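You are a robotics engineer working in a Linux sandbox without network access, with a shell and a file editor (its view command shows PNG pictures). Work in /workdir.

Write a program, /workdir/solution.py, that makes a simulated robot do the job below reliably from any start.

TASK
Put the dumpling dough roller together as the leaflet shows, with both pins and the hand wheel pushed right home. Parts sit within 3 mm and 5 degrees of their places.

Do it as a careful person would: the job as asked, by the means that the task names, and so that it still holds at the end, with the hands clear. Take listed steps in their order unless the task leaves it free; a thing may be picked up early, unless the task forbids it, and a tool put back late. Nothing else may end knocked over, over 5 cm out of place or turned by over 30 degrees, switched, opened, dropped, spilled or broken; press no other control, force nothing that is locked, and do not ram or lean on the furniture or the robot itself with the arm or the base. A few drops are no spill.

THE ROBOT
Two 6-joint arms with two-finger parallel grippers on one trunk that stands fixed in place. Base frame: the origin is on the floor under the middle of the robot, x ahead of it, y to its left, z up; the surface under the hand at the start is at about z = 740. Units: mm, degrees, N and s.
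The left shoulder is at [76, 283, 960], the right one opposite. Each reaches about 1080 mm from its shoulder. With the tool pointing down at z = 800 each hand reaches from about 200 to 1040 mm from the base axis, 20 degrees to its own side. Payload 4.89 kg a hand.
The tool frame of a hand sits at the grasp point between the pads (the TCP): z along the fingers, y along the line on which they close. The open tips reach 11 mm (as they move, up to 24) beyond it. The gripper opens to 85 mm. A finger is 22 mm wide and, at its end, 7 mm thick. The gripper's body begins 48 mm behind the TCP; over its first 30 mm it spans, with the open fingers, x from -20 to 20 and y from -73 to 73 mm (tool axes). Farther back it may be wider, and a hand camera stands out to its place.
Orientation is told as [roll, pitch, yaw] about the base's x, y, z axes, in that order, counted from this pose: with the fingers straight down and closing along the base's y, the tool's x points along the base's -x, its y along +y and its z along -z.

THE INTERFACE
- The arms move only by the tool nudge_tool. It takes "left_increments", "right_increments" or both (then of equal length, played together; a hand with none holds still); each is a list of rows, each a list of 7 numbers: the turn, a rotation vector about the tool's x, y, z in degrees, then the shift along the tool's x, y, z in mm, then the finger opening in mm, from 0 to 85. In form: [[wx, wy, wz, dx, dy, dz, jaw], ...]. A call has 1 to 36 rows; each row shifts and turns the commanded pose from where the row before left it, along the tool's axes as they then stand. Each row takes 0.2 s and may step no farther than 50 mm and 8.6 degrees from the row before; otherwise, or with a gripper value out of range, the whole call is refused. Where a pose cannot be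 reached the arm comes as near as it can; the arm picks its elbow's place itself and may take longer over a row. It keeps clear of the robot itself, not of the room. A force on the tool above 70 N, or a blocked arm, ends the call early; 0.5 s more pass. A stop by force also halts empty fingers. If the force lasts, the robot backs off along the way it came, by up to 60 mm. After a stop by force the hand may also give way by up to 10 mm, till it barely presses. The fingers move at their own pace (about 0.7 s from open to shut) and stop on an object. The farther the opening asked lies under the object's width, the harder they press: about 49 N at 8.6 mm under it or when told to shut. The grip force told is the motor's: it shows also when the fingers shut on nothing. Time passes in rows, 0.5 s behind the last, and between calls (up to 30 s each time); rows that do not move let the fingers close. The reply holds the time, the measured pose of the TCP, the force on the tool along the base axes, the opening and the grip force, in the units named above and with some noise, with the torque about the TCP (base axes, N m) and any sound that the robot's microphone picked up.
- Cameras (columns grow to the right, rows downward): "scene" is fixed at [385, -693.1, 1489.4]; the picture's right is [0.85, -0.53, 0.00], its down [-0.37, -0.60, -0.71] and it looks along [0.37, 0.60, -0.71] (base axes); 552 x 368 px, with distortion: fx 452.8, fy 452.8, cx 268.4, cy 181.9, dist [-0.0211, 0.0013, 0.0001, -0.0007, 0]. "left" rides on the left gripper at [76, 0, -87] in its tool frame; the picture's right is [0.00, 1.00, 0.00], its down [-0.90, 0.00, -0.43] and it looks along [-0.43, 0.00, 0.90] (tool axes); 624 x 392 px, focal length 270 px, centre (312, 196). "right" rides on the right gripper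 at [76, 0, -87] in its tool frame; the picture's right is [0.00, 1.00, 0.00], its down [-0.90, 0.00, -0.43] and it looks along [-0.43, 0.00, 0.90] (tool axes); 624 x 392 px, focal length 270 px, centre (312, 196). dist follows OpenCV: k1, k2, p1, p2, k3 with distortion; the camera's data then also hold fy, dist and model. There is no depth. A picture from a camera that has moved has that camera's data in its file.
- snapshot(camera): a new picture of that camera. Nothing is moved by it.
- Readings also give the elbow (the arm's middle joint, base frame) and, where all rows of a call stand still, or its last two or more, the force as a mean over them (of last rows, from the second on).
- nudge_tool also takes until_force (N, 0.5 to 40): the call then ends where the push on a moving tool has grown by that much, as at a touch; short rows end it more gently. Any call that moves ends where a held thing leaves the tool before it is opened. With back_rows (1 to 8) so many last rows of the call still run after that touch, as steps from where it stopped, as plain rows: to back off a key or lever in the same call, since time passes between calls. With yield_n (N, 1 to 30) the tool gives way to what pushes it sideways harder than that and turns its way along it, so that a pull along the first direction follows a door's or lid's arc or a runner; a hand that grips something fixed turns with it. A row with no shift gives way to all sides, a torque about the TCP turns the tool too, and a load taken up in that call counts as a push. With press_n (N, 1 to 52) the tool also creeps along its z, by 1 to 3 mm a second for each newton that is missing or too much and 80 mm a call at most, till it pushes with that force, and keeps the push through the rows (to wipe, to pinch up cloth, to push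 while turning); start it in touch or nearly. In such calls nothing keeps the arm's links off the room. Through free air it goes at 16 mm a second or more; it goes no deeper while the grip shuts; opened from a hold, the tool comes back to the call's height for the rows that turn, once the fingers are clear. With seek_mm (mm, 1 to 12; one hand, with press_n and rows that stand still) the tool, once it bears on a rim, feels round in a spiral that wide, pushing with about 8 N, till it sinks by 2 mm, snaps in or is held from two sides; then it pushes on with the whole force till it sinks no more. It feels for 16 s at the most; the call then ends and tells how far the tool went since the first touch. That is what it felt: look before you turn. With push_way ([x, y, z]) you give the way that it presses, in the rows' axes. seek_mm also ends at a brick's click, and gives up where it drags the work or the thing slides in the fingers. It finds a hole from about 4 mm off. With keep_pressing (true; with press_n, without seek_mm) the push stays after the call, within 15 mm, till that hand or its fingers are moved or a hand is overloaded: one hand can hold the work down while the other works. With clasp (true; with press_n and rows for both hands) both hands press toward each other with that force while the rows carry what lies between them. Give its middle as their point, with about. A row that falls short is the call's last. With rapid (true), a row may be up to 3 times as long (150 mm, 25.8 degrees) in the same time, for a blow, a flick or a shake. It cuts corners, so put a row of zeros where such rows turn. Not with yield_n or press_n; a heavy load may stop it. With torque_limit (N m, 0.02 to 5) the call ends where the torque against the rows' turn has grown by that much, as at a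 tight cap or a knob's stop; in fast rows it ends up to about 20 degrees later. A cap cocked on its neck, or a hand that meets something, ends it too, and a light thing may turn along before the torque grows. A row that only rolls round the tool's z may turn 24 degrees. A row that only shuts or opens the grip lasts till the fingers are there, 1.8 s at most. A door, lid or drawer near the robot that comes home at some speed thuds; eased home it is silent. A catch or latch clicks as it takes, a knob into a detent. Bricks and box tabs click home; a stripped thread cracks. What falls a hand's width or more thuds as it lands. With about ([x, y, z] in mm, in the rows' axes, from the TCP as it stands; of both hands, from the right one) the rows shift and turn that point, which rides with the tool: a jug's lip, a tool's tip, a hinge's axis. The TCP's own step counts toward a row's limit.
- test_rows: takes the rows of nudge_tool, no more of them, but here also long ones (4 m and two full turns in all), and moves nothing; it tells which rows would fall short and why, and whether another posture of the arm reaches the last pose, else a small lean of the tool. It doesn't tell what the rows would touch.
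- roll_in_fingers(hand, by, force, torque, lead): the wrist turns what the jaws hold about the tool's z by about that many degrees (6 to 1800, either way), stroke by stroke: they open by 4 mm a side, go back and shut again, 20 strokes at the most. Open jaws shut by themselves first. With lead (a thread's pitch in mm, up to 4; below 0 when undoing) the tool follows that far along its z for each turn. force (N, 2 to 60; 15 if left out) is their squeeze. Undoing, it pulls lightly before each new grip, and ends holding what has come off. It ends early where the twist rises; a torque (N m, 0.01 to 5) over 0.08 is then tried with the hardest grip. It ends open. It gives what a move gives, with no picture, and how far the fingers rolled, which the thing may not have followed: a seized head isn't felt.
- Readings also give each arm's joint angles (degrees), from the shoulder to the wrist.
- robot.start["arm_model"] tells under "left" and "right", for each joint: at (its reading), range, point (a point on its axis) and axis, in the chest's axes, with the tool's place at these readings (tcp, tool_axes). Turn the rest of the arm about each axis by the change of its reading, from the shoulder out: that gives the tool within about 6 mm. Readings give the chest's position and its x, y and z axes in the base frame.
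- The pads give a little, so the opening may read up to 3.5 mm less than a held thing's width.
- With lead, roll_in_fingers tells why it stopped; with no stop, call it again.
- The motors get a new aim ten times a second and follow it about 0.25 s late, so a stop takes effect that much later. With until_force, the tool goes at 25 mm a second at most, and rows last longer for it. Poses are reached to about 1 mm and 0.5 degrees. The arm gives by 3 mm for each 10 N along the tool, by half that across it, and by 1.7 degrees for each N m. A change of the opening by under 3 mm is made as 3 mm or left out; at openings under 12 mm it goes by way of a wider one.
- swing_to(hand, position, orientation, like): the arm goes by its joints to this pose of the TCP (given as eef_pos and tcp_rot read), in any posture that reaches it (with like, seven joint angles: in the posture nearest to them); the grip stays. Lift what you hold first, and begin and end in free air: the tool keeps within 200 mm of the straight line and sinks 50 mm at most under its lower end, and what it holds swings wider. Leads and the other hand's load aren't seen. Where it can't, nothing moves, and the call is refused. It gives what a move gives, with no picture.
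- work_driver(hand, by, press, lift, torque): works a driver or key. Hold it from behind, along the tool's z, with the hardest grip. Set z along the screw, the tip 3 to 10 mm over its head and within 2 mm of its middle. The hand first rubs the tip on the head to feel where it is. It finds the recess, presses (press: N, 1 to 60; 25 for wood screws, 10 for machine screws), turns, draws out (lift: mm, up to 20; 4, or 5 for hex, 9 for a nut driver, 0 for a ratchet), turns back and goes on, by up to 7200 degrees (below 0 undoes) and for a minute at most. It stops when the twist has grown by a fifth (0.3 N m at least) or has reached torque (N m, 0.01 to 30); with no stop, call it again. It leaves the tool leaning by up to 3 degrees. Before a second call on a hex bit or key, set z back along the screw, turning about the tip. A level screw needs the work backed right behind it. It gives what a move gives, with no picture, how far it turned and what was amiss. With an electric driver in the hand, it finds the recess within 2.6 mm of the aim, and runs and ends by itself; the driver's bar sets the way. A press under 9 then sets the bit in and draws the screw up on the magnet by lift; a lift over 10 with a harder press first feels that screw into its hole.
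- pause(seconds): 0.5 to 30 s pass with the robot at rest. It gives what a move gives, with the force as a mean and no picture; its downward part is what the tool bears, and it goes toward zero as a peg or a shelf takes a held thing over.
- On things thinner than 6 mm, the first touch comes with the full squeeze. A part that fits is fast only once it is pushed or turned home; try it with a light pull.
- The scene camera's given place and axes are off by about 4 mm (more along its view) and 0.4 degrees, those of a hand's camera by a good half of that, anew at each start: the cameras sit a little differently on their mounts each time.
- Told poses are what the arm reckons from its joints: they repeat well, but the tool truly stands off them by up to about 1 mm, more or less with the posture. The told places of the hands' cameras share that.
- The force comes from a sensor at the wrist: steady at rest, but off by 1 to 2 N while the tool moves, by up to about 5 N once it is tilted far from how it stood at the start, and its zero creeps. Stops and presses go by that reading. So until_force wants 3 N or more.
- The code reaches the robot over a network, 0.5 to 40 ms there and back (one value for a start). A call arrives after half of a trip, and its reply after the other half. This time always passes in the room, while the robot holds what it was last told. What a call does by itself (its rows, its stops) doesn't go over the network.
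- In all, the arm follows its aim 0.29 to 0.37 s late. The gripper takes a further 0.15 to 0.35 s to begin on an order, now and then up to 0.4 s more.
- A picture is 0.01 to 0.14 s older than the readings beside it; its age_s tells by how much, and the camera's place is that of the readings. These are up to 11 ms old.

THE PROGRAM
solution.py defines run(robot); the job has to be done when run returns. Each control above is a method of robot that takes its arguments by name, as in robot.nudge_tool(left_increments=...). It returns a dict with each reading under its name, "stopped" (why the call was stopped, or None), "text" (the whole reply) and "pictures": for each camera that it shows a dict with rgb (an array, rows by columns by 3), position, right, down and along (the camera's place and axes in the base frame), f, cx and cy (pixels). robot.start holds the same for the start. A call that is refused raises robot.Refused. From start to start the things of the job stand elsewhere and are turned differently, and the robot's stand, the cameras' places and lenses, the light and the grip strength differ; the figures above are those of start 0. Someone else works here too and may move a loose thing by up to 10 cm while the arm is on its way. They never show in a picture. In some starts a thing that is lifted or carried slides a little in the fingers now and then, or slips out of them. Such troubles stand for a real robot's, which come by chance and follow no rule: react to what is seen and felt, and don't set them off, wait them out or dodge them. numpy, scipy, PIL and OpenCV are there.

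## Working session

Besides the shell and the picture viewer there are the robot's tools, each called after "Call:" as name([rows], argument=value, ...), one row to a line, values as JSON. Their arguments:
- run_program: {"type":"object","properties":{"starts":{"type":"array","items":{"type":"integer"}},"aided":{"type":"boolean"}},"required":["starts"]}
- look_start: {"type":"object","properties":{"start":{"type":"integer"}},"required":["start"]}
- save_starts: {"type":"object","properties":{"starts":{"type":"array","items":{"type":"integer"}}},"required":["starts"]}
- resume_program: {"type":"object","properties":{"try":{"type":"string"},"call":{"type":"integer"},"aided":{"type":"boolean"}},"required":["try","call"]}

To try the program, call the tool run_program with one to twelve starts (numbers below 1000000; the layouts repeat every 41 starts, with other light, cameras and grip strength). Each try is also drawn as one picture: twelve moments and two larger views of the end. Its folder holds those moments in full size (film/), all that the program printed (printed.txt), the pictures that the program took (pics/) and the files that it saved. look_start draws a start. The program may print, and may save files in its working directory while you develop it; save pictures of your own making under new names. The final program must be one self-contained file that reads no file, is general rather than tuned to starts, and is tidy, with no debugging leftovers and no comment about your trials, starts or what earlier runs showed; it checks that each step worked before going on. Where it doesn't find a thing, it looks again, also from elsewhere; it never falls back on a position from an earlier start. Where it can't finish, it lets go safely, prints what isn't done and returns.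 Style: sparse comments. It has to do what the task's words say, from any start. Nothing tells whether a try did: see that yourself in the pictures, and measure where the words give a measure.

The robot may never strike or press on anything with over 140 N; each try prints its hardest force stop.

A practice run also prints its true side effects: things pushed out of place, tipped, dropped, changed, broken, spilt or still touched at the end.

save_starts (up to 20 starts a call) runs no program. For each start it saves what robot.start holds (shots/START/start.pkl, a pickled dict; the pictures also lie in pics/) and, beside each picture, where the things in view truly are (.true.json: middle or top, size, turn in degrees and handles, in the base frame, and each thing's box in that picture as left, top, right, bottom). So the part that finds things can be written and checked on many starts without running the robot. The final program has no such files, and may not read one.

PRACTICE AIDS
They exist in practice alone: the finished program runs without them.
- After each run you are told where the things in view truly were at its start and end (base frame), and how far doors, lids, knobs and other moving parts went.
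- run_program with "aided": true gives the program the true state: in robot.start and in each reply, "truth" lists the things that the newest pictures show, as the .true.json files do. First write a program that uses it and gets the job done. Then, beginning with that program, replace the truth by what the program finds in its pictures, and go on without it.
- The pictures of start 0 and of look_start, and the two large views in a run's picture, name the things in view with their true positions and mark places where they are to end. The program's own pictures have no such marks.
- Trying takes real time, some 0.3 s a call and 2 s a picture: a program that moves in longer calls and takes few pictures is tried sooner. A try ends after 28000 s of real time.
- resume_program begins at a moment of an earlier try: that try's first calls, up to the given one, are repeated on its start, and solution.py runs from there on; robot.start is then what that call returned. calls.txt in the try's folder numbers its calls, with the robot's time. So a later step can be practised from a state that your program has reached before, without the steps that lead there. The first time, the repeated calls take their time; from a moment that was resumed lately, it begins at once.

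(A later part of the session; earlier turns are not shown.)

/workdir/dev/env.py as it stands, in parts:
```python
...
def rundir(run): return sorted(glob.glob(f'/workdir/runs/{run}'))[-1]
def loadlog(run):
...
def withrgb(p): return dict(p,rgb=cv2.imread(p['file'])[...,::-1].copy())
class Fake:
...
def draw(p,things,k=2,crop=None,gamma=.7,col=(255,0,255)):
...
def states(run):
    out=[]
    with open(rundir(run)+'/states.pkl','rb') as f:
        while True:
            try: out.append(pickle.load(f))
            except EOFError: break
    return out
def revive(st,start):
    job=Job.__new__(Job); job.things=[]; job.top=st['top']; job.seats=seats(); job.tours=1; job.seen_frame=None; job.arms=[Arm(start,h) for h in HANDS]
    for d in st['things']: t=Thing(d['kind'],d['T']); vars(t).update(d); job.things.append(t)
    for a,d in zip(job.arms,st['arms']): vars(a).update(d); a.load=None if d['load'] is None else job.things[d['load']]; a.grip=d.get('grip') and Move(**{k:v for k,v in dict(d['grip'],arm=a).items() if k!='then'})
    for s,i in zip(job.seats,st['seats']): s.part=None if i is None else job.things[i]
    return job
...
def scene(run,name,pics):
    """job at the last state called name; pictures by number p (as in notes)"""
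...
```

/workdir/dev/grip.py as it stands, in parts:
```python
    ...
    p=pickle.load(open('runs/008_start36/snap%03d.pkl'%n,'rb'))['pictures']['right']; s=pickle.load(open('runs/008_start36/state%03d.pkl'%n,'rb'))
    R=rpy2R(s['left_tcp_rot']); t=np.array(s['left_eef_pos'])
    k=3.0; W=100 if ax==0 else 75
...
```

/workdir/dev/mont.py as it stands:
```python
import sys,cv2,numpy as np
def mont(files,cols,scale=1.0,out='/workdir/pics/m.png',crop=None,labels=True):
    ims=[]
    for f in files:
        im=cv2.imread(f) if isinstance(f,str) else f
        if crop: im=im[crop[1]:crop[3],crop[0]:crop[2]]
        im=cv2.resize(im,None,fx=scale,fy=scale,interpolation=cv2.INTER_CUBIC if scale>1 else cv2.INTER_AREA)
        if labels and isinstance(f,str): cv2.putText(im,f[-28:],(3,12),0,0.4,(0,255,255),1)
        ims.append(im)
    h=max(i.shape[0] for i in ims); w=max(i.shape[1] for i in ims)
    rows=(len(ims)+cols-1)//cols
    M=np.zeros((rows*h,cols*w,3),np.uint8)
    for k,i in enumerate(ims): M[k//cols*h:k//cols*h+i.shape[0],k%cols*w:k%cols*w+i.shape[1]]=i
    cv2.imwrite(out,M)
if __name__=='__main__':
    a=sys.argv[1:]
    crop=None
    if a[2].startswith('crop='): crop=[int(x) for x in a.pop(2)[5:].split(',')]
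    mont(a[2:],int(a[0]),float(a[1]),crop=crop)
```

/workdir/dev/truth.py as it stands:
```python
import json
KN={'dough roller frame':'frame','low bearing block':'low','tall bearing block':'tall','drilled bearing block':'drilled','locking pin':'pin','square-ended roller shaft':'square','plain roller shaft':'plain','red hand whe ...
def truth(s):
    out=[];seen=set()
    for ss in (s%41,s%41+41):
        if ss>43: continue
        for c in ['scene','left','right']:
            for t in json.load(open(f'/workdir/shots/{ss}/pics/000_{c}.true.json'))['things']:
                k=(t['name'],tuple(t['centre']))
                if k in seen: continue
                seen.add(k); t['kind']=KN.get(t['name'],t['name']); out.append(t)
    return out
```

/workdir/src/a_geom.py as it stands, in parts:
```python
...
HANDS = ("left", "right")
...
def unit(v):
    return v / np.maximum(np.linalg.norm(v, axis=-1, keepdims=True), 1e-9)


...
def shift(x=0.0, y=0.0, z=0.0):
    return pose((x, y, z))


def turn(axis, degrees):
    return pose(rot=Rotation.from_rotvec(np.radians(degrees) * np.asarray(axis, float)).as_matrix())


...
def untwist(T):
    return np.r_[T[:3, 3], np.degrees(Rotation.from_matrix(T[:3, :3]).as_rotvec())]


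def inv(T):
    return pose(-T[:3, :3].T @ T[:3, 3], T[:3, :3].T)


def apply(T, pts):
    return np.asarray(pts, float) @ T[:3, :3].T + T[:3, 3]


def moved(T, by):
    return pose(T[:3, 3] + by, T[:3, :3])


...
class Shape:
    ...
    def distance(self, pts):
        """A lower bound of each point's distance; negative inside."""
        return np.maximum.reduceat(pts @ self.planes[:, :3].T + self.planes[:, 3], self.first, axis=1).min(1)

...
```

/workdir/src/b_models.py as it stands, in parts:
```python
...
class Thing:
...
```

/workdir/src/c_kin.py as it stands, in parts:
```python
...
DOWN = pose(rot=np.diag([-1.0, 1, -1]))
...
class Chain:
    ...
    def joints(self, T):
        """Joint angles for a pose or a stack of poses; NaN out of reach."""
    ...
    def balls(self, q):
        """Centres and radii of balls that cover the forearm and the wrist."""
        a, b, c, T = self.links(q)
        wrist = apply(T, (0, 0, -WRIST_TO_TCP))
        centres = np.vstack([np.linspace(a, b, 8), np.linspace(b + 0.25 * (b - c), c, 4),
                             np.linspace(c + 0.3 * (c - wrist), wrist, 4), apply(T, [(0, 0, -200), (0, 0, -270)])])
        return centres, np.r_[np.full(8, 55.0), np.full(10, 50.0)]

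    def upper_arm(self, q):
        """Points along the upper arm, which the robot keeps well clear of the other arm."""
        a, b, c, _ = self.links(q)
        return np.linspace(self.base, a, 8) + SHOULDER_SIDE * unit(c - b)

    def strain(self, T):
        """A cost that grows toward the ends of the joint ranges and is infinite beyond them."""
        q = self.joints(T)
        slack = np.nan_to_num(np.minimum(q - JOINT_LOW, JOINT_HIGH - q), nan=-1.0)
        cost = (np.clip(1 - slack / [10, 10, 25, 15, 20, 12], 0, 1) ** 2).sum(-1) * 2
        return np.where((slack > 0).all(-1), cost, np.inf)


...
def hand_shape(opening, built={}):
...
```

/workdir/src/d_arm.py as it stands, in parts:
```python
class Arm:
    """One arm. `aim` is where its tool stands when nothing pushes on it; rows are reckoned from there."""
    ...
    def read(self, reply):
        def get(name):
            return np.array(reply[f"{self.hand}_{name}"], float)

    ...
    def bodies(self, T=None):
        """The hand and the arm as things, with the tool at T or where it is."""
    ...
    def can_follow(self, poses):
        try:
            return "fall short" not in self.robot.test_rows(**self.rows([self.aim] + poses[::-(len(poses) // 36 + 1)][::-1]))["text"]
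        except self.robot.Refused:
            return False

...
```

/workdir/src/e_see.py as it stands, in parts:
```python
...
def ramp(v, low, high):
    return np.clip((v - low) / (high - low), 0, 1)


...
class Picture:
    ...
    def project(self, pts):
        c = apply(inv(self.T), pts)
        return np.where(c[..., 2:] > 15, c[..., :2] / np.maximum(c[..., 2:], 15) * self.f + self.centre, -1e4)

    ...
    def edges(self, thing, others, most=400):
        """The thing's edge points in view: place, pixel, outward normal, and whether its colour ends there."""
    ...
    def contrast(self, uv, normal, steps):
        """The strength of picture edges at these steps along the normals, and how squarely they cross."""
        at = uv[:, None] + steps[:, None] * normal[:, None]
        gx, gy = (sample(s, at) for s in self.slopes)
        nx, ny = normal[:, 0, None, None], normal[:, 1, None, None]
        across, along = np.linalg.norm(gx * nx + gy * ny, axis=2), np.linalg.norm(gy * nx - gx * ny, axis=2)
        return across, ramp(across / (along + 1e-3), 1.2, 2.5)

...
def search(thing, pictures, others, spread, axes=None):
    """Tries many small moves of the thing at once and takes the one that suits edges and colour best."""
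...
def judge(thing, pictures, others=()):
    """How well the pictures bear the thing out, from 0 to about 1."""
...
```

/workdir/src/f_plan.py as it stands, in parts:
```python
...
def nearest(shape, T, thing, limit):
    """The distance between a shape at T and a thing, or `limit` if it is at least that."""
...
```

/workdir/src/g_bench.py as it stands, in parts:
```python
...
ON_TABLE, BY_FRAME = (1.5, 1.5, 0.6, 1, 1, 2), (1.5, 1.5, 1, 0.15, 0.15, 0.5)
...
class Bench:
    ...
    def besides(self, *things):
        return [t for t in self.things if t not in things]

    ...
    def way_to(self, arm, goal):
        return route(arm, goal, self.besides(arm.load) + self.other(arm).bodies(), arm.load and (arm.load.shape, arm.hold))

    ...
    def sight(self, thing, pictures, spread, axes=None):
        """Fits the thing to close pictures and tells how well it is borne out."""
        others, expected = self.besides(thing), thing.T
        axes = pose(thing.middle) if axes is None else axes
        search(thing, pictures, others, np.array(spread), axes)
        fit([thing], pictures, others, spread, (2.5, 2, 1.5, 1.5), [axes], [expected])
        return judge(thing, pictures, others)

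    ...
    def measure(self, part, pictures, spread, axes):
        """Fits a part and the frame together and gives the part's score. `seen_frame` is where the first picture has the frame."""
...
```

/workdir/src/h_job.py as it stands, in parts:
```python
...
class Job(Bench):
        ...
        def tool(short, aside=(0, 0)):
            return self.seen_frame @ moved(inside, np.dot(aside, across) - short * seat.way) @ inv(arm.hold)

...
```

View /workdir/pics/m.png

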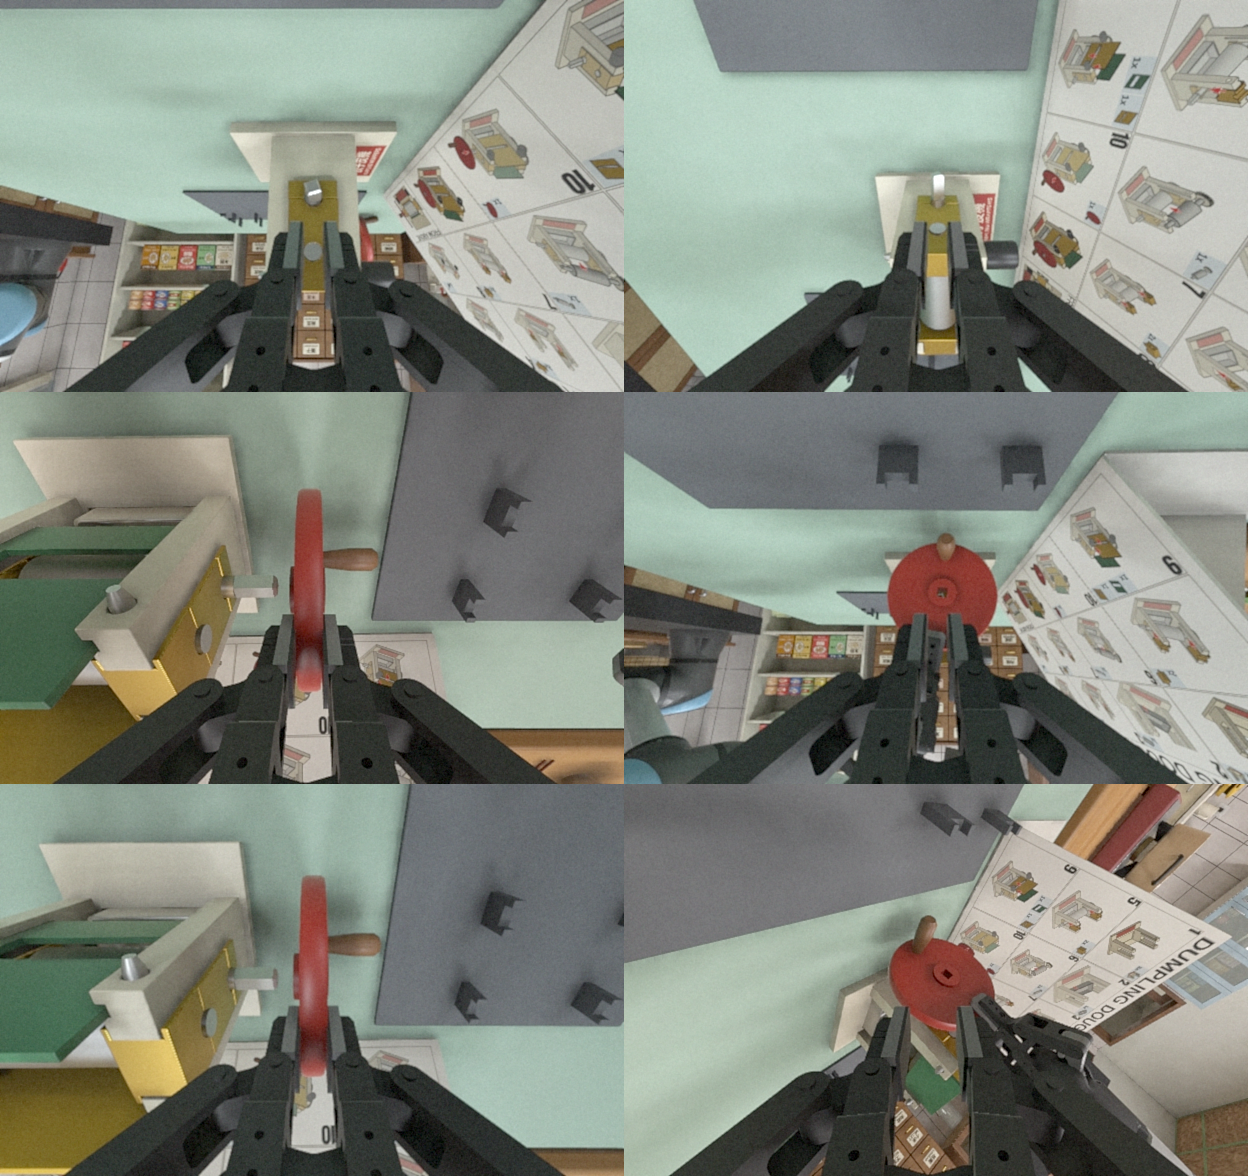

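```bash
cd /workdir && cat > /tmp/v1.py <<'E'
exec(open('/workdir/dev/env.py').read())
S=states('026_start43'); idx=[i for i,s in enumerate(S) if s['name'].startswith('hand')]
print(idx)
ims=[]
for si,pp in ((idx[1],[134,135]),(idx[-1],[145,146]),(idx[-1],[157,158])):
    job,P=scene('026_start43',si,pp)
    arm=[a for a in job.arms if a.load][0]; part=arm.load; tool=P[0].tool
    part.T=tool@arm.hold
    sc=job.measure(part,P,(2,.4,3,1.5,3,1.5),tool)
    print(si,sc,untwist(inv(job.seen_frame)@part.T).round(1))
    T0=part.T; oth=job.besides(part)
    for p in P: print(' '.join(f"{a}:{judge(Thing('wheel',T0@turn(X,a)),[p],oth):.2f}" for a in range(-24,25,3)))
    for p in P:
        u=np.clip(p.project(part.middle),90,(624-90,392-90)).astype(int)
        ims.append(draw(p,[part],3,(u[0]-90,u[1]-90,u[0]+90,u[1]+90),col=(0,255,0)))
mont(ims,2)
E
python3 /tmp/v1.py
```

```text
[32, 33, 34, 35, 36, 37]
33 0.6253677221281252 [120.4  -3.1  71.8  20.   -0.   -0.7]
-24:0.74 -21:0.76 -18:0.77 -15:0.76 -12:0.72 -9:0.59 -6:0.61 -3:0.64 0:0.62 3:0.62 6:0.60 9:0.59 12:0.60 15:0.58 18:0.60 21:0.59 24:0.60
-24:0.80 -21:0.79 -18:0.77 -15:0.75 -12:0.67 -9:0.63 -6:0.63 -3:0.63 0:0.63 3:0.62 6:0.61 9:0.61 12:0.59 15:0.58 18:0.59 21:0.60 24:0.60
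37 0.7055318924282808 [119.5   0.9  71.3  21.1  -0.   -0.4]
-24:0.75 -21:0.67 -18:0.73 -15:0.80 -12:0.82 -9:0.76 -6:0.76 -3:0.67 0:0.60 3:0.61 6:0.61 9:0.62 12:0.61 15:0.61 18:0.60 21:0.58 24:0.59
-24:0.68 -21:0.73 -18:0.78 -15:0.80 -12:0.77 -9:0.78 -6:0.77 -3:0.77 0:0.77 3:0.74 6:0.75 9:0.74 12:0.75 15:0.72 18:0.70 21:0.71 24:0.71
37 0.7061135660132172 [119.2  -0.   70.1  16.9  -0.2  -0.4]
-24:0.75 -21:0.69 -18:0.72 -15:0.80 -12:0.84 -9:0.78 -6:0.77 -3:0.72 0:0.60 3:0.62 6:0.61 9:0.62 12:0.63 15:0.61 18:0.61 21:0.58 24:0.59
-24:0.68 -21:0.73 -18:0.78 -15:0.80 -12:0.78 -9:0.78 -6:0.77 -3:0.78 0:0.77 3:0.77 6:0.75 9:0.75 12:0.71 15:0.71 18:0.70 21:0.70 24:0.67
```

View /workdir/pics/m.png

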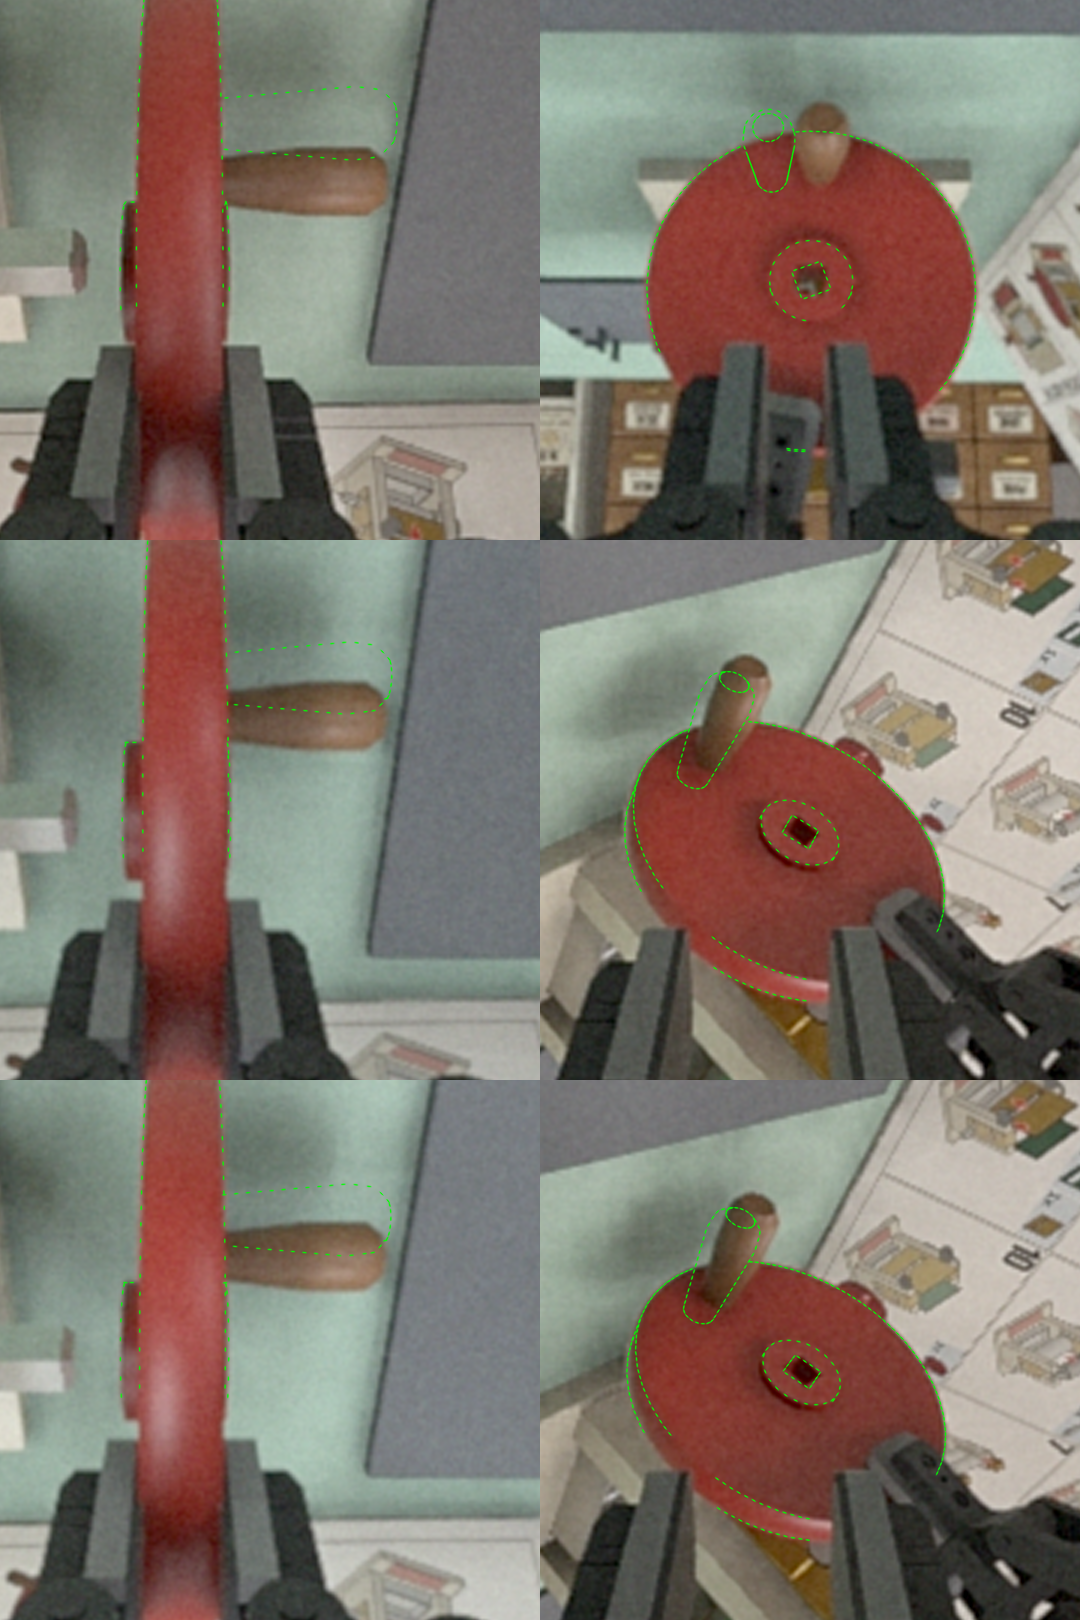

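```bash
cd /workdir && cat src/c_kin.py && cat > /tmp/v2.py <<'E'
exec(open('/workdir/dev/env.py').read())
L=loadlog('026_start43'); S=states('026_start43')
job=revive(S[37],Fake(L[0][2]))
for i in range(585,600): print(i,L[i][0],list(L[i][1])[:3], L[i][2].get('text','')[:150].replace('\n',' | ') if L[i][0]=='test_rows' else (np.round(L[i][2].get('left_eef_pos',0)),np.round(L[i][2].get('right_eef_pos',0))))
E
python3 /tmp/v2.py; cat dev/build.py | head -60
```

```text
# ---------------------------------------------------------------- arms and hands

UPPER_ARM, FOREARM, WRIST_SIDE, WRIST_STEP, WRIST_TO_TCP = 425.0, 392.2, 134.0, 100.0, 242.0
SHOULDER_SIDE, UPPER_ARM_GUARD = 138.0, 105.0
JOINT_LOW = np.array([-100.0, -45, 8, 20, 22, -168])
JOINT_HIGH = np.array([100.0, 105, 155, 215, 158, 168])
DOWN = pose(rot=np.diag([-1.0, 1, -1]))
CAMERA = pose((76, 0, -87), Rotation.from_matrix([[0, -0.9026, -0.4305], [1, 0, 0], [0, -0.4305, 0.9026]]).as_matrix())


class Chain:
    """Closed-form kinematics of one arm, elbow up. Joint angles are in degrees."""

    def __init__(self, base):
        self.base, self.side = np.array(base, float), np.sign(base[1])

    def joints(self, T):
        """Joint angles for a pose or a stack of poses; NaN out of reach."""
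        x, z = T[..., :3, 0], T[..., :3, 2]
        w = T[..., :3, 3] - WRIST_TO_TCP * z - self.base
        with np.errstate(invalid="ignore"):
            yaw = np.arctan2(w[..., 1], w[..., 0]) + np.arcsin(self.side * WRIST_SIDE / np.hypot(w[..., 0], w[..., 1]))
            out = np.stack([np.cos(yaw), np.sin(yaw), 0 * yaw], -1)
            across = np.cross(Z, out)
            step = unit(np.cross(z, across))
            w = w - WRIST_STEP * step
            r, h = (w * out).sum(-1), w[..., 2]
            elbow = np.arccos((r * r + h * h - UPPER_ARM ** 2 - FOREARM ** 2) / (2 * UPPER_ARM * FOREARM))
            lift = np.arctan2(r, h) - np.arctan2(FOREARM * np.sin(elbow), UPPER_ARM + FOREARM * np.cos(elbow))
            pitch = lift + elbow + np.arctan2(step[..., 2], (step * out).sum(-1))
            swivel = np.arccos(-self.side * (z * across).sum(-1))
        roll = self.side * np.arctan2((np.cross(step, x) * z).sum(-1), -(step * x).sum(-1))
        return np.degrees(np.stack([-self.side * yaw, lift, elbow, pitch, swivel, roll], -1))

    def links(self, q):
        """The elbow, the two wrist points and the tool pose."""
        yaw, lift, elbow, pitch, swivel, roll = np.radians(q)
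        out = np.array([np.cos(yaw), -self.side * np.sin(yaw), 0])
        across = np.cross(Z, out)
        a = self.base + UPPER_ARM * (np.sin(lift) * out + np.cos(lift) * Z)
        b = a + FOREARM * (np.sin(lift + elbow) * out + np.cos(lift + elbow) * Z)
        step = np.cos(pitch - lift - elbow) * out + np.sin(pitch - lift - elbow) * Z
        c = b - self.side * WRIST_SIDE * across
        z = np.sin(swivel) * np.cross(across, step) - self.side * np.cos(swivel) * across
        x = -np.cos(roll) * step + self.side * np.sin(roll) * np.cross(z, step)
        return a, b, c, pose(c + WRIST_STEP * step + WRIST_TO_TCP * z, np.c_[x, np.cross(z, x), z])

    def tool(self, q):
        return self.links(q)[3]

    def balls(self, q):
        """Centres and radii of balls that cover the forearm and the wrist."""
        a, b, c, T = self.links(q)
        wrist = apply(T, (0, 0, -WRIST_TO_TCP))
        centres = np.vstack([np.linspace(a, b, 8), np.linspace(b + 0.25 * (b - c), c, 4),
                             np.linspace(c + 0.3 * (c - wrist), wrist, 4), apply(T, [(0, 0, -200), (0, 0, -270)])])
        return centres, np.r_[np.full(8, 55.0), np.full(10, 50.0)]

    def upper_arm(self, q):
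        """Points along the upper arm, which the robot keeps well clear of the other arm."""
        a, b, c, _ = self.links(q)
        return np.linspace(self.base, a, 8) + SHOULDER_SIDE * unit(c - b)

    def strain(self, T):
        """A cost that grows toward the ends of the joint ranges and is infinite beyond them."""
        q = self.joints(T)
        slack = np.nan_to_num(np.minimum(q - JOINT_LOW, JOINT_HIGH - q), nan=-1.0)
        cost = (np.clip(1 - slack / [10, 10, 25, 15, 20, 12], 0, 1) ** 2).sum(-1) * 2
        return np.where((slack > 0).all(-1), cost, np.inf)


def tip_reach(opening):
    """How far the finger tips stand beyond the TCP."""
    return np.sqrt(56.0 ** 2 - (opening / 2 - 7) ** 2) - 32.2


def hand_shape(opening, built={}):
    opening = int(round(np.clip(opening, 0, 85)))
    if opening not in built:
        y, tip = opening / 2, tip_reach(opening)
        corner = np.interp(opening, (0, 25, 58, 85), (61, 66, 69, 71)), np.interp(opening, (0, 25, 85), (-60, -66, -86))
        solids = [prism(0, (-16, 16), [(s * a, b) for s in (-1, 1) for a, b in ((19, -48), (43, -78), (38, -100))]),
                  lathe(2, [(-99, 38), (-200, 38)], sides=12), box((-55, -29), (-16, 16), (-121, -84)),
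                  apply(CAMERA, box((-13, 13), (-14, 14), (-26, -1))),
                  prism(1, (-5, 5), [(36, -116), (36, -127), (72, -111), (68, -102)])]
        for s in (-1, 1):
            solids.append(box((-11, 11), (s * y, s * (y + 7.3)), (tip - 37.5, tip)))
            solids.append(box((-8, 8), (s * (y + 7.3), s * (y + 14)), (tip - 42, tip - 6.5)))
            joints = [(y + 5.7, tip - 46), (13.2, -78)]
            solids.append(np.vstack([ring(0, x, 6.2, (s * a, b), 8) for x in (-19.5, 19.5) for a, b in joints]))
            outer = [(y + 6, tip - 41), (y + 30, tip - 43), (y + 33, tip - 50), corner, (corner[0] - 3, corner[1] - 9), (38, -90)]
            solids.append(prism(0, (-14, 14), [(s * a, b) for a, b in outer]))
        built[opening] = Shape(solids, spacing=6.0)
    return built[opening]
585 snapshot ['camera'] (np.int64(0), np.int64(0))
586 snapshot ['camera'] (np.int64(0), np.int64(0))
587 nudge_tool ['left_increments', 'until_force'] (array([807., 147., 873.]), array([666., 252., 873.]))
588 nudge_tool ['left_increments', 'until_force'] (array([807., 141., 872.]), array([666., 252., 873.]))
589 nudge_tool ['left_increments'] (array([807., 152., 872.]), array([666., 252., 873.]))
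590 snapshot ['camera'] (np.int64(0), np.int64(0))
591 snapshot ['camera'] (np.int64(0), np.int64(0))
592 nudge_tool ['left_increments', 'until_force'] (array([809., 148., 874.]), array([666., 252., 873.]))
593 nudge_tool ['left_increments', 'until_force'] (array([808., 139., 874.]), array([666., 252., 873.]))
594 nudge_tool ['left_increments'] (array([808., 151., 875.]), array([666., 252., 873.]))
595 nudge_tool ['right_increments', 'until_force'] (array([808., 151., 875.]), array([642., 263., 888.]))
596 test_rows ['left_increments'] every row is in reach
597 nudge_tool ['left_increments'] (array([614.,  57., 887.]), array([643., 262., 888.]))
598 nudge_tool ['right_increments', 'until_force'] (array([614.,  57., 888.]), array([620., 273., 904.]))
599 nudge_tool ['right_increments', 'until_force'] (array([614.,  57., 888.]), array([596., 284., 921.]))
import sys,glob
def source(main=None):
    fs=sorted(glob.glob('/workdir/src/*.py'))
    return ''.join(open(f).read() for f in fs)+(open(main).read() if main else '')
if __name__=='__main__':
    a=sys.argv[1:]
    s=source()
    if a and a[0]=='dev': s+=open('/workdir/dev/hook.py').read()+''.join(open(f).read() for f in a[1:])
    else: s=''.join(l for l in s.splitlines(True) if not l.rstrip().endswith('#DEV'))
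    compile(s,'solution.py','exec'); open('/workdir/solution.py','w').write(s); print(s.count('\n'),'lines')
```

```bash
cd /workdir && cat > /tmp/v2.py <<'E'
exec(open('/workdir/dev/env.py').read())
L=loadlog('026_start43'); S=states('026_start43')
job=revive(S[37],Fake(L[0][2]))
for a in job.arms: a.read(L[594][2]); a.aim=a.pose
l,r=job.arms
Arm.can_follow=lambda s,p: True
home=shift(450,-520,1060)@DOWN
print(job.way_to(r,home) is not None)
things=job.things+l.bodies()
T=r.aim
print('q',r.chain.joints(T).round(), r.chain.strain(T))
def why(T):
    q=r.chain.joints(T); c,rad=r.chain.balls(q)
    return {t.kind:round(float((t.shape.distance(apply(inv(t.T),c))-rad).min())) for t in things if t.kind in('arm','hand','frame','leaflet')}, [round(t.shape.distance(r.chain.upper_arm(q)).min()) for t in things if t.kind=='arm'], round(float(r.chain.strain(T)),2), [round(nearest(hand_shape(r.width),T,t,60)) for t in things if t.kind in('arm','hand','wheel')]
inward=unit((r.chain.base-T[:3,3])*(1,1,0))
for v in (0*Z,20*Z,40*Z,80*Z,40*inward,90*inward,160*inward,160*inward+80*Z): print(v.round(),why(moved(T,v)))
for i in range(553,560): print(i,L[i][0],list(L[i][1])[:3], (np.round(L[i][2].get('left_eef_pos',0)),np.round(L[i][2].get('right_eef_pos',0))))
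E
python3 /tmp/v2.py
```

```text
False
q [ 52.  69.  43. 134. 146. 118.] 0.2876352124389568
[0. 0. 0.] ({'leaflet': 324, 'frame': 157, 'hand': 72, 'arm': 66}, [159], 0.29, [60, 60, 60])
[ 0.  0. 20.] ({'leaflet': 324, 'frame': 168, 'hand': 61, 'arm': 48}, [159], 0.29, [60, 60, 60])
[ 0.  0. 40.] ({'leaflet': 324, 'frame': 168, 'hand': 60, 'arm': 33}, [164], 0.29, [60, 60, 51])
[ 0.  0. 80.] ({'leaflet': 324, 'frame': 168, 'hand': 93, 'arm': 9}, [174], 0.29, [60, 60, 27])
[-27. -30.   0.] ({'leaflet': 351, 'frame': 163, 'hand': 94, 'arm': 83}, [180], 0.29, [60, 60, 60])
[-60. -67.   0.] ({'leaflet': 385, 'frame': 191, 'hand': 122, 'arm': 70}, [211], 0.3, [60, 60, 60])
[-107. -119.    0.] ({'leaflet': 432, 'frame': 237, 'hand': 161, 'arm': 36}, [251], 0.31, [60, 60, 60])
[-107. -119.   80.] ({'leaflet': 432, 'frame': 244, 'hand': 153, 'arm': -20}, [293], 0.31, [60, 60, 60])
553 snapshot ['camera'] (np.int64(0), np.int64(0))
554 snapshot ['camera'] (np.int64(0), np.int64(0))
555 test_rows ['right_increments'] (np.int64(0), np.int64(0))
556 nudge_tool ['right_increments'] (array([809., 153., 871.]), array([ 448., -520., 1060.]))
557 nudge_tool ['left_increments'] (array([810., 152., 874.]), array([ 448., -520., 1060.]))
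558 test_rows ['right_increments'] (np.int64(0), np.int64(0))
559 nudge_tool ['right_increments'] (array([810., 152., 874.]), array([666., 252., 873.]))
```

```bash
cd /workdir && sed -n '/yellow plate/,/shaft/p' runs/026_start44/notes.txt | cut -d' ' -f2- | cut -c1-130 | head -70; echo; sed -n '/  shaft /,$p' runs/026_start30/notes.txt | cut -c1-170|head -20; echo; head -12 runs/026_start52/notes.txt | cut -c1-250
```

```text
p76 t708 yellow plate 0.00 r0 r0 right short 0 at [697.6 -295.4 808.1] G [0.0 0.0 60.6 0.0 180.0 0.0]
p77 t719   pick 0.93 0.90 [-1.6 0.5 0.3 -0.2 -0.1 -0.1]
p77 t726   lifted 0.00 [0.4 0.7 -0.6]
p77 t726  yellow plate 0.00 r0 r0 right short 0
p77 t737   posted [-251.0 144.9 77.6] [1.0 -0.2 -0.0]
p79 t737   in hand 0.90 [-0.9 2.3 -0.0 0.3]
p79 t740   in 96.45 0 [-0.8 0.4 1.6] [0.7 -0.1 96.5 -0.0 -0.1 0.1]
p81 t741   in hand 0.92 [-0.1 0.0 -0.0 -0.1]
p81 t744   in 96.58 0 [-0.9 0.7 1.1] [-0.7 -0.5 96.6 -0.0 0.2 0.1]
p83 t745   in hand 0.92 [-0.3 -0.1 0.0 -0.0]
p83 t748   in 96.91 0 [-0.8 0.0 0.8] [0.5 0.4 96.9 -0.1 0.1 0.2]
p85 t749   in hand 0.93 [-0.2 -0.0 0.1 -0.0]
p85 t751   in 97.11 0 [-0.9 0.1 1.6] [0.1 -0.9 97.1 -0.1 -0.1 -0.4]
p87 t752   in hand 0.90 [0.7 0.0 -0.0 -0.2]
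p87 t755   in 96.68 0 [-0.3 0.5 1.0] [-0.5 1.5 96.7 0.4 -0.0 0.2]
p89 t756   in hand 0.91 [-0.6 -0.0 0.0 0.1]
p89 t759   in 96.49 0 [-0.4 0.2 1.0] [0.6 -0.1 96.5 -0.1 0.2 0.1]
p91 t760   in hand 0.91 [0.1 -0.1 -0.0 -0.1]
p91 t763   in 96.51 0 [-0.8 0.4 0.4] [-1.0 -0.6 96.5 -0.1 0.1 0.1]
p93 t764   in hand 0.92 [-0.1 0.0 0.0 -0.0]
p93 t767   in 96.76 0 [-0.9 0.2 0.7] [1.3 -0.1 96.8 -0.2 -0.1 -0.3]
p95 t768   in hand 0.92 [-0.1 -0.2 0.1 -0.0]
p95 t770   in 96.79 0 [-0.7 0.3 1.2] [1.4 0.8 96.8 0.3 -0.0 0.1]
p97 t771   in hand 0.90 [0.1 0.1 0.0 0.1]
p97 t774   in 96.93 0 [-0.4 0.0 1.5] [-1.0 -1.0 96.9 -0.2 0.1 0.1]
p99 t775   in hand 0.90 [-0.0 -0.2 0.0 -0.1]
p99 t778   in 96.39 0 [-0.8 0.5 0.7] [0.5 0.5 96.4 -0.1 -0.0 0.1]
p101 t779   in hand 0.91 [-0.0 0.1 0.1 -0.1]
p101 t782   in 96.34 0 [-0.4 0.6 1.6] [0.3 -0.3 96.3 0.3 -0.3 -0.3]
p103 t783   in hand 0.92 [0.2 -0.3 0.0 -0.2]
p103 t786   in 96.64 0 [-0.4 0.4 1.4] [-1.5 0.9 96.6 0.0 0.3 0.1]
p105 t787   in hand 0.92 [-0.1 -0.0 -0.0 -0.2]
p105 t790   in 96.10 0 [-0.7 0.5 1.6] [1.8 -0.2 96.1 -0.0 -0.4 -0.3]
p107 t791   in hand 0.92 [0.3 0.3 0.0 -0.2]
p107 t793   in 96.71 0 [-0.9 0.5 1.2] [-1.8 -1.1 96.7 0.1 0.3 0.2]
p109 t794   in hand 0.93 [-0.2 -0.2 0.0 -0.2]
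p109 t797   in 96.77 0 [-1.1 0.4 1.5] [0.5 2.1 96.8 -0.0 -0.0 0.2]
p111 t798   in hand 0.90 [0.0 0.0 0.0 0.2]
p111 t801   in 96.73 0 [-0.5 -0.4 1.2] [2.4 -0.8 96.7 0.0 -0.0 -0.3]
p113 t802   in hand 0.94 [0.1 -0.0 0.0 -0.1]
p113 t805   in 96.68 0 [-0.3 0.0 1.3] [-1.8 -0.6 96.7 -0.0 0.1 0.1]
p115 t806   in hand 0.90 [0.0 0.1 -0.0 0.0]
p115 t809   in 96.64 0 [-0.9 0.1 1.2] [1.1 1.6 96.6 -0.1 -0.0 0.2]
p117 t810   in hand 0.90 [-0.2 -0.3 0.0 0.1]
p117 t813   in 96.61 0 [-0.7 0.5 1.5] [0.5 -2.3 96.6 -0.1 0.1 -0.2]
p119 t814   in hand 0.90 [0.1 0.2 0.1 -0.0]
p119 t817   in 96.74 0 [-0.7 0.4 1.2] [-1.9 1.5 96.7 -0.1 0.1 -0.2]
p121 t818   in hand 0.92 [-0.1 -0.1 0.0 -0.0]
p121 t820   in 96.96 0 [-0.8 0.4 1.7] [2.0 -0.2 97.0 0.0 0.1 0.3]
p123 t822   in hand 0.92 [0.1 -0.1 0.1 -0.0]
p123 t824   in 96.99 0 [-0.3 -0.1 1.0] [-1.5 -1.1 97.0 0.3 -0.1 -0.3]
p125 t825   in hand 0.92 [0.0 -0.1 0.1 0.1]
p125 t828   in 96.59 0 [-0.5 0.1 1.7] [-0.0 2.8 96.6 -0.2 0.1 0.3]
p125 t829 TROUBLE the yellow plate does not go in
p133 t875 survey leaflet 0.75 frame 0.70 wheel 1.03 yellow 0.90 green 0.85 drilled 0.79 drilled 0.81 tall 0.63 low 0.59 tall 0.57 
p133 t875  yellow plate 0.00 r1 r1 right short 0
p133 t890   posted [-251.0 144.9 77.6] [1.0 -0.2 0.0]
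p135 t890   in hand 0.92 [-0.3 0.1 -0.0 0.2]
p135 t897   in -0.25 0 [-0.8 0.0 1.1] [0.0 0.3 -0.2 -0.2 0.1 -0.0]
p135 t900   share 1.00
p137 t900   seated [0.83] [-0.3 -0.7 0.2 -0.5 0.4 0.0]
p137 t915   posted [-52.5 -195.9 54.4] [-0.2 -1.0 0.0]
p138 t924   posted [0.0 -54.4 202.8] [0.0 0.0 1.0]
p139 t924   shaft [0.2 0.0 71.2 -1.4 0.0 0.0] 0.72@-1 0.72@1 0.72@4 0.68@15 0.56@36 0.53@44 0.54@53 0.68@73 0.72@82 0.71@84

c327 p75 t684   shaft [-1.0 0.0 71.2 1.5 0.0 0.0] 0.81@-0 0.80@3 0.80@6 0.75@17 0.62@34 0.59@45 0.60@53 0.65@66 0.78@86 0.79@88
c327 p75 t684 hand wheel 6.50 r49 r40 right short 0 at [975.2 -269.6 749.9] G [45.9 0.0 -51.3 0.0 -40.0 -0.0]
c331 p76 t690   pick 0.84 0.94 [-0.1 -1.8 -0.5 -1.0 0.2 -0.5]
c335 p76 t697 TROUBLE the part could not be lifted
c374 p92 t768 survey leaflet 0.75 frame 0.62 green 0.92 yellow 0.87 drilled 0.89 drilled 0.91 tall 0.64 tall 0.65 low 0.60 low 0.71 square 0.74 plain 0.69 tray 0.66 pin 0
c376 p92 t779   posted [42.5 -158.6 44.0] [0.1 -1.0 -0.0]
c380 p93 t789   posted [0.0 -44.0 164.2] [0.0 0.0 1.0]
c381 p94 t789   shaft [-0.9 0.0 71.2 0.3 0.0 0.0] 0.77@-1 0.76@3 0.76@5 0.61@24 0.52@36 0.51@45 0.52@55 0.63@71 0.76@87 0.77@88
c381 p94 t789 hand wheel 6.49 r49 r40 right short 0 at [971.9 -270.3 751.0] G [45.9 0.0 -51.3 61.6 -0.0 -169.1]
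c385 p95 t799   pick 0.85 0.95 [-0.7 0.4 0.8 0.6 0.7 -0.6]
c389 p95 t806   lifted 0.50 [0.2 -1.1 -2.0]
c389 p95 t806  hand wheel 2.79 r50 r40 right short 0
c393 p95 t822   posted [-231.8 -0.0 62.1] [1.0 0.1 0.0]
c395 p97 t822   in hand 0.78 [-0.1 -0.7 0.4 0.2]
c397 p97 t826   in -0.66 0 [1.0 0.1 -2.5] [-0.7 0.3 -0.2 -0.0 0.1 0.4]
c399 p97 t829   share 0.86
c401 p99 t829   seated [0.87] [-0.6 -0.1 -0.7 -0.1 0.3 -0.4]

c38 p16 t68 survey leaflet 0.80 frame 0.80 yellow 0.92 green 0.94 wheel 0.80 drilled 0.77 drilled 0.76 tall 0.72 tall 0.71 low 0.71 low 0.69 plain 0.76 square 0.72 tray 0.64 pin 0.96 pin 0.94 []
c38 p16 t68 awkward [0.6 5.8 0.4 0.0 0.3 0.4 0.0 40.0]
c38 p16 t68   options 3.18 [734.2 -56.9 -78.9] 4.18 [734.2 -116.9 -78.9] 5.18 [734.2 -56.9 -108.9] 6.18 [674.2 -56.9 -78.9]
c42 p17 t103   frame 0.86 [-0.1 -0.2 -0.6 0.1 -0.3 0.1]
c47 p17 t114   dragged [-3.6 0.6 -5.4 -0.2 0.2 -0.4] [6.8 -5.2 -17.2] False
c51 p18 t120   frame 0.35 [-10.6 2.1 3.1 0.1 1.2 -2.2]
c89 p34 t190   again frame 0.80 0.91 7.89 9.62
c89 p34 t190 survey leaflet 0.80 frame 0.80 yellow 0.92 green 0.94 wheel 0.80 drilled 0.77 drilled 0.76 tall 0.72 tall 0.71 low 0.71 low 0.69 plain 0.76 square 0.72 tray 0.64 pin 0.96 pin 0.94 []
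c89 p34 t190 awkward [0.6 1.7 0.3 0.0 0.2 0.2 0.0 1.4]
c89 p34 t190 flour tray 0.55 r2 r0 right short 0 at [532.4 -376.5 752.4] G [-11.0 0.0 16.5 0.0 180.0 0.0]
c93 p35 t202   pick -0.07 0.64 [-0.2 -4.9 0.2 -0.7 -0.0 -1.4]
c93 p35 t202 TROUBLE the tray part is not where it was
```

```bash
cd /workdir && cat dev/hook.py dev/ed.py; cat src/a_geom.py | sed -n 1,75p
```

```text
_calls = [0, 0, 0.0]
def note(*a):
    def f(v):
        if isinstance(v, np.ndarray): return str(np.round(untwist(v) if v.shape == (4, 4) else v, 1).tolist()).replace(', ', ' ')
        return f'{v:.2f}' if isinstance(v, (float, np.floating)) else str(v)
    with open('notes.txt', 'a') as o: o.write(f'c{_calls[0]} p{_calls[1]} t{_calls[2]:.0f} ' + ' '.join(map(f, a)) + '\n')
def keep(job, name):
    import pickle
    things = [{k: v for k, v in vars(t).items() if k != 'shape'} for t in job.things]
    at = lambda t: job.things.index(t) if t in job.things else None
    arms = [{k: at(v) if k == 'load' else (v and dict(vars(v), arm=None, then=None)) if k == 'grip' else v for k, v in vars(a).items() if k not in ('robot', 'chain')} for a in job.arms]
    with open('states.pkl', 'ab') as f: pickle.dump(dict(name=name, call=_calls[0], things=things, arms=arms, top=job.top, seats=[at(s.part) for s in job.seats]), f)
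class _Log:
    def __init__(s, r): s.r, s.start, s.Refused, s.log = r, r.start, r.Refused, []; s.put('start', {}, r.start)
    def put(s, n, kw, rep):
        import pickle
        rep = dict(rep, pictures={c: {k: v for k, v in p.items() if k != 'rgb'} for c, p in (rep.get('pictures') or {}).items()})
        with open('log.pkl', 'ab') as f: pickle.dump((n, kw, rep), f)
    def __getattr__(s, n):
        def call(**kw):
            rep = getattr(s.r, n)(**kw); s.put(n, kw, rep)
            _calls[0] += 1; _calls[1] += n == 'snapshot'; _calls[2] = rep.get('time', _calls[2])
            return rep
        return call
_run = run
def run(robot):
    try: _run(_Log(robot))
    except Exception:
        import traceback; note(traceback.format_exc()); print('crashed')
def sub(p,*pairs):
    p='/workdir/src/'+p; s=open(p).read()
    for a,b in zip(pairs[::2],pairs[1::2]):
        assert s.count(a)==1,(p,a,s.count(a)); s=s.replace(a,b)
    open(p,'w').write(s)
def swap(p,start,end,new):
    p='/workdir/src/'+p; s=open(p).read(); i=s.index(start); j=s.index(end,i) if end else len(s)
    open(p,'w').write(s[:i]+new+s[j:])
"""Assembles the dumpling dough roller with two arms and their hand cameras."""
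import functools
import itertools
from collections import Counter

import cv2
import numpy as np
from scipy import ndimage
from scipy.spatial import ConvexHull
from scipy.spatial.transform import Rotation

X, Y, Z = np.eye(3)
HANDS = ("left", "right")


# ---------------------------------------------------------------- poses

def unit(v):
    return v / np.maximum(np.linalg.norm(v, axis=-1, keepdims=True), 1e-9)


def pose(p=(0, 0, 0), rot=np.eye(3)):
    T = np.eye(4)
    T[:3, :3], T[:3, 3] = rot, p
    return T


def shift(x=0.0, y=0.0, z=0.0):
    return pose((x, y, z))


def turn(axis, degrees):
    return pose(rot=Rotation.from_rotvec(np.radians(degrees) * np.asarray(axis, float)).as_matrix())


def twist(v):
    """Pose from a shift (mm) and a rotation vector (degrees)."""
    return pose(v[:3], Rotation.from_rotvec(np.radians(v[3:])).as_matrix())


def untwist(T):
    return np.r_[T[:3, 3], np.degrees(Rotation.from_matrix(T[:3, :3]).as_rotvec())]


def inv(T):
    return pose(-T[:3, :3].T @ T[:3, 3], T[:3, :3].T)


def apply(T, pts):
    return np.asarray(pts, float) @ T[:3, :3].T + T[:3, 3]


def moved(T, by):
    return pose(T[:3, 3] + by, T[:3, :3])


def apart(A, B):
    v = untwist(inv(A) @ B)
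    return np.linalg.norm(v[:3]), np.linalg.norm(v[3:])


def between(A, B, t):
    v = untwist(inv(A) @ B)
    return A @ twist(v * t)


def heading(v):
    return np.degrees(np.arctan2(v[1], v[0]))


def angle(a, b):
    return np.degrees(np.arccos(np.clip(unit(a) @ unit(b), -1, 1)))


def swing(a, b):
```

```bash
cd /workdir && cat >> dev/env.py <<'E'
def picks(run,kinds):
    """(job, part, picture) for each pick of these kinds"""
    import re
    d=rundir(run); lines=open(d+'/notes.txt').read().split('\n'); S=states(run); L=loadlog(run); out=[]
    snaps=[i for i,(n,kw,rep) in enumerate(L) if n=='snapshot']
    for a,b in zip(lines,lines[1:]):
        m=re.search(r'^c(\d+) .* at \[([^\]]*)\]',a); n=re.search(r' p(\d+) t\d+   pick ([-\d.]+)',b)
        if not(m and n) or float(n[2])<.5: continue
        st=[s for s in S if s['call']==int(m[1])][-1]; job=revive(st,Fake(L[0][2])); at=np.array(m[2].split(),float)
        part=min(job.things,key=lambda t:np.linalg.norm(t.T[:3,3]-at))
        if part.kind not in kinds: continue
        i=snaps[int(n[1])-1]
        rep=[r for _,_,r in L[:i] if 'left_width' in r][-1]
        for arm in job.arms: arm.read(rep)
        (h,p),=L[i][2]['pictures'].items(); P=Picture(withrgb(p),job.arms[HANDS.index(h)]); P.file=p['file']; P.n=int(n[1])
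        out.append((job,part,P))
    return out
E
cat > /tmp/v3.py <<'E'
exec(open('/workdir/dev/env.py').read())
def evidence(thing, pictures, others):
    total = 0
    for picture in pictures:
        seen = picture.edges(thing, others, 4000)
        if seen is not None:
            strength, square = picture.contrast(seen[1], seen[2], np.array([-1,-0.5, 0, 0.5,1]))
            total += (2 * (ramp(strength, 3, 12) * square).max(1) - 1).sum()
    return total
for run in sys.argv[1:]:
  for d in sorted(glob.glob(f'/workdir/runs/{run}_start*')):
    r=d.split('/')[-1]; out=[]
    for job,part,P in picks(r,('low','drilled','tray')):
        s=job.sight(part,[P],ON_TABLE); oth=job.besides(part)
        f=Thing(part.kind,part.T@turn(X,180))
        out.append(f"{part.kind[0]}{P.n}{'' if part.T[2,2]>.8 else 'S'} {evidence(part,[P],oth)-evidence(f,[P],oth):.0f}")
    print(r,' | '.join(out),flush=True)
E
python3 /tmp/v3.py 026 > /tmp/a.txt & python3 /tmp/v3.py 022 023 > /tmp/b.txt; wait; cat /tmp/a.txt /tmp/b.txt
```

```text
026_start18 t17 147 | l20 90 | l23 92 | d41 130 | d44 129
026_start28 t69 163 | l72 81 | l89 83 | l92 96 | d109 128 | d112 116 | d129 -104 | d226 -78 | d251 -67 | d276 -75 | d301 -116 | d340 -130 | d405 -80
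026_start30 t17 156 | l20 86 | l23 97 | d40 125 | d43 130
026_start37 t17 177 | t20 159 | l23 89 | l26 37 | d52 111 | d55 126 | d72 124
026_start43 t17 158 | l20 89 | l37 88 | l40 97 | d60 120 | d63 128
026_start44 t35 152 | l38 84 | l41 97 | d56 132 | d61 128
026_start46 t35 137 | l39 91 | l56 72 | l59 96 | d74 127 | d77 113
026_start52 t52 146 | l55 91 | l58 112 | d76 135 | d79 129
026_start58 t17 124 | l20 89 | l23 65 | l26 102 | d44 101 | d47 136
026_start64 t17 174 | l20 82 | l23 104 | d38 126 | d55 133 | d58 116
022_start1 t17 155 | l20 90 | l37 93 | l40 83 | l57 90 | d79 130 | d84 119
022_start11 t35 116 | t52 159 | l55 83 | l58 109 | d98 125 | d101 121 | d118 122
022_start14 t33 141 | l36 77 | l55 75 | d73 126 | d76 109
022_start15 t17 154 | l20 82 | l23 95 | d38 127 | d41 122
022_start17 t33 134 | l36 97 | l39 75 | l42 89 | d57 102 | d62 135
022_start2 t17 178 | l20 75 | l23 99 | d44 111 | d47 126
022_start3 t34 152 | l39 83 | l42 84 | d74 124 | d77 105
022_start5 
022_start6 t17 144 | l20 91 | l40 89 | d58 127 | d61 125
022_start9 t17 132 | l20 86 | l23 128 | l26 81 | d41 128 | d44 136
023_start23 t17 171 | l20 80 | l39 93 | d55 133 | d58 116
023_start4 t17 149 | l20 88 | l56 107 | d71 129 | d76 114
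023_start7 t17 124 | l20 90 | l24 98 | d39 129 | d42 128
```

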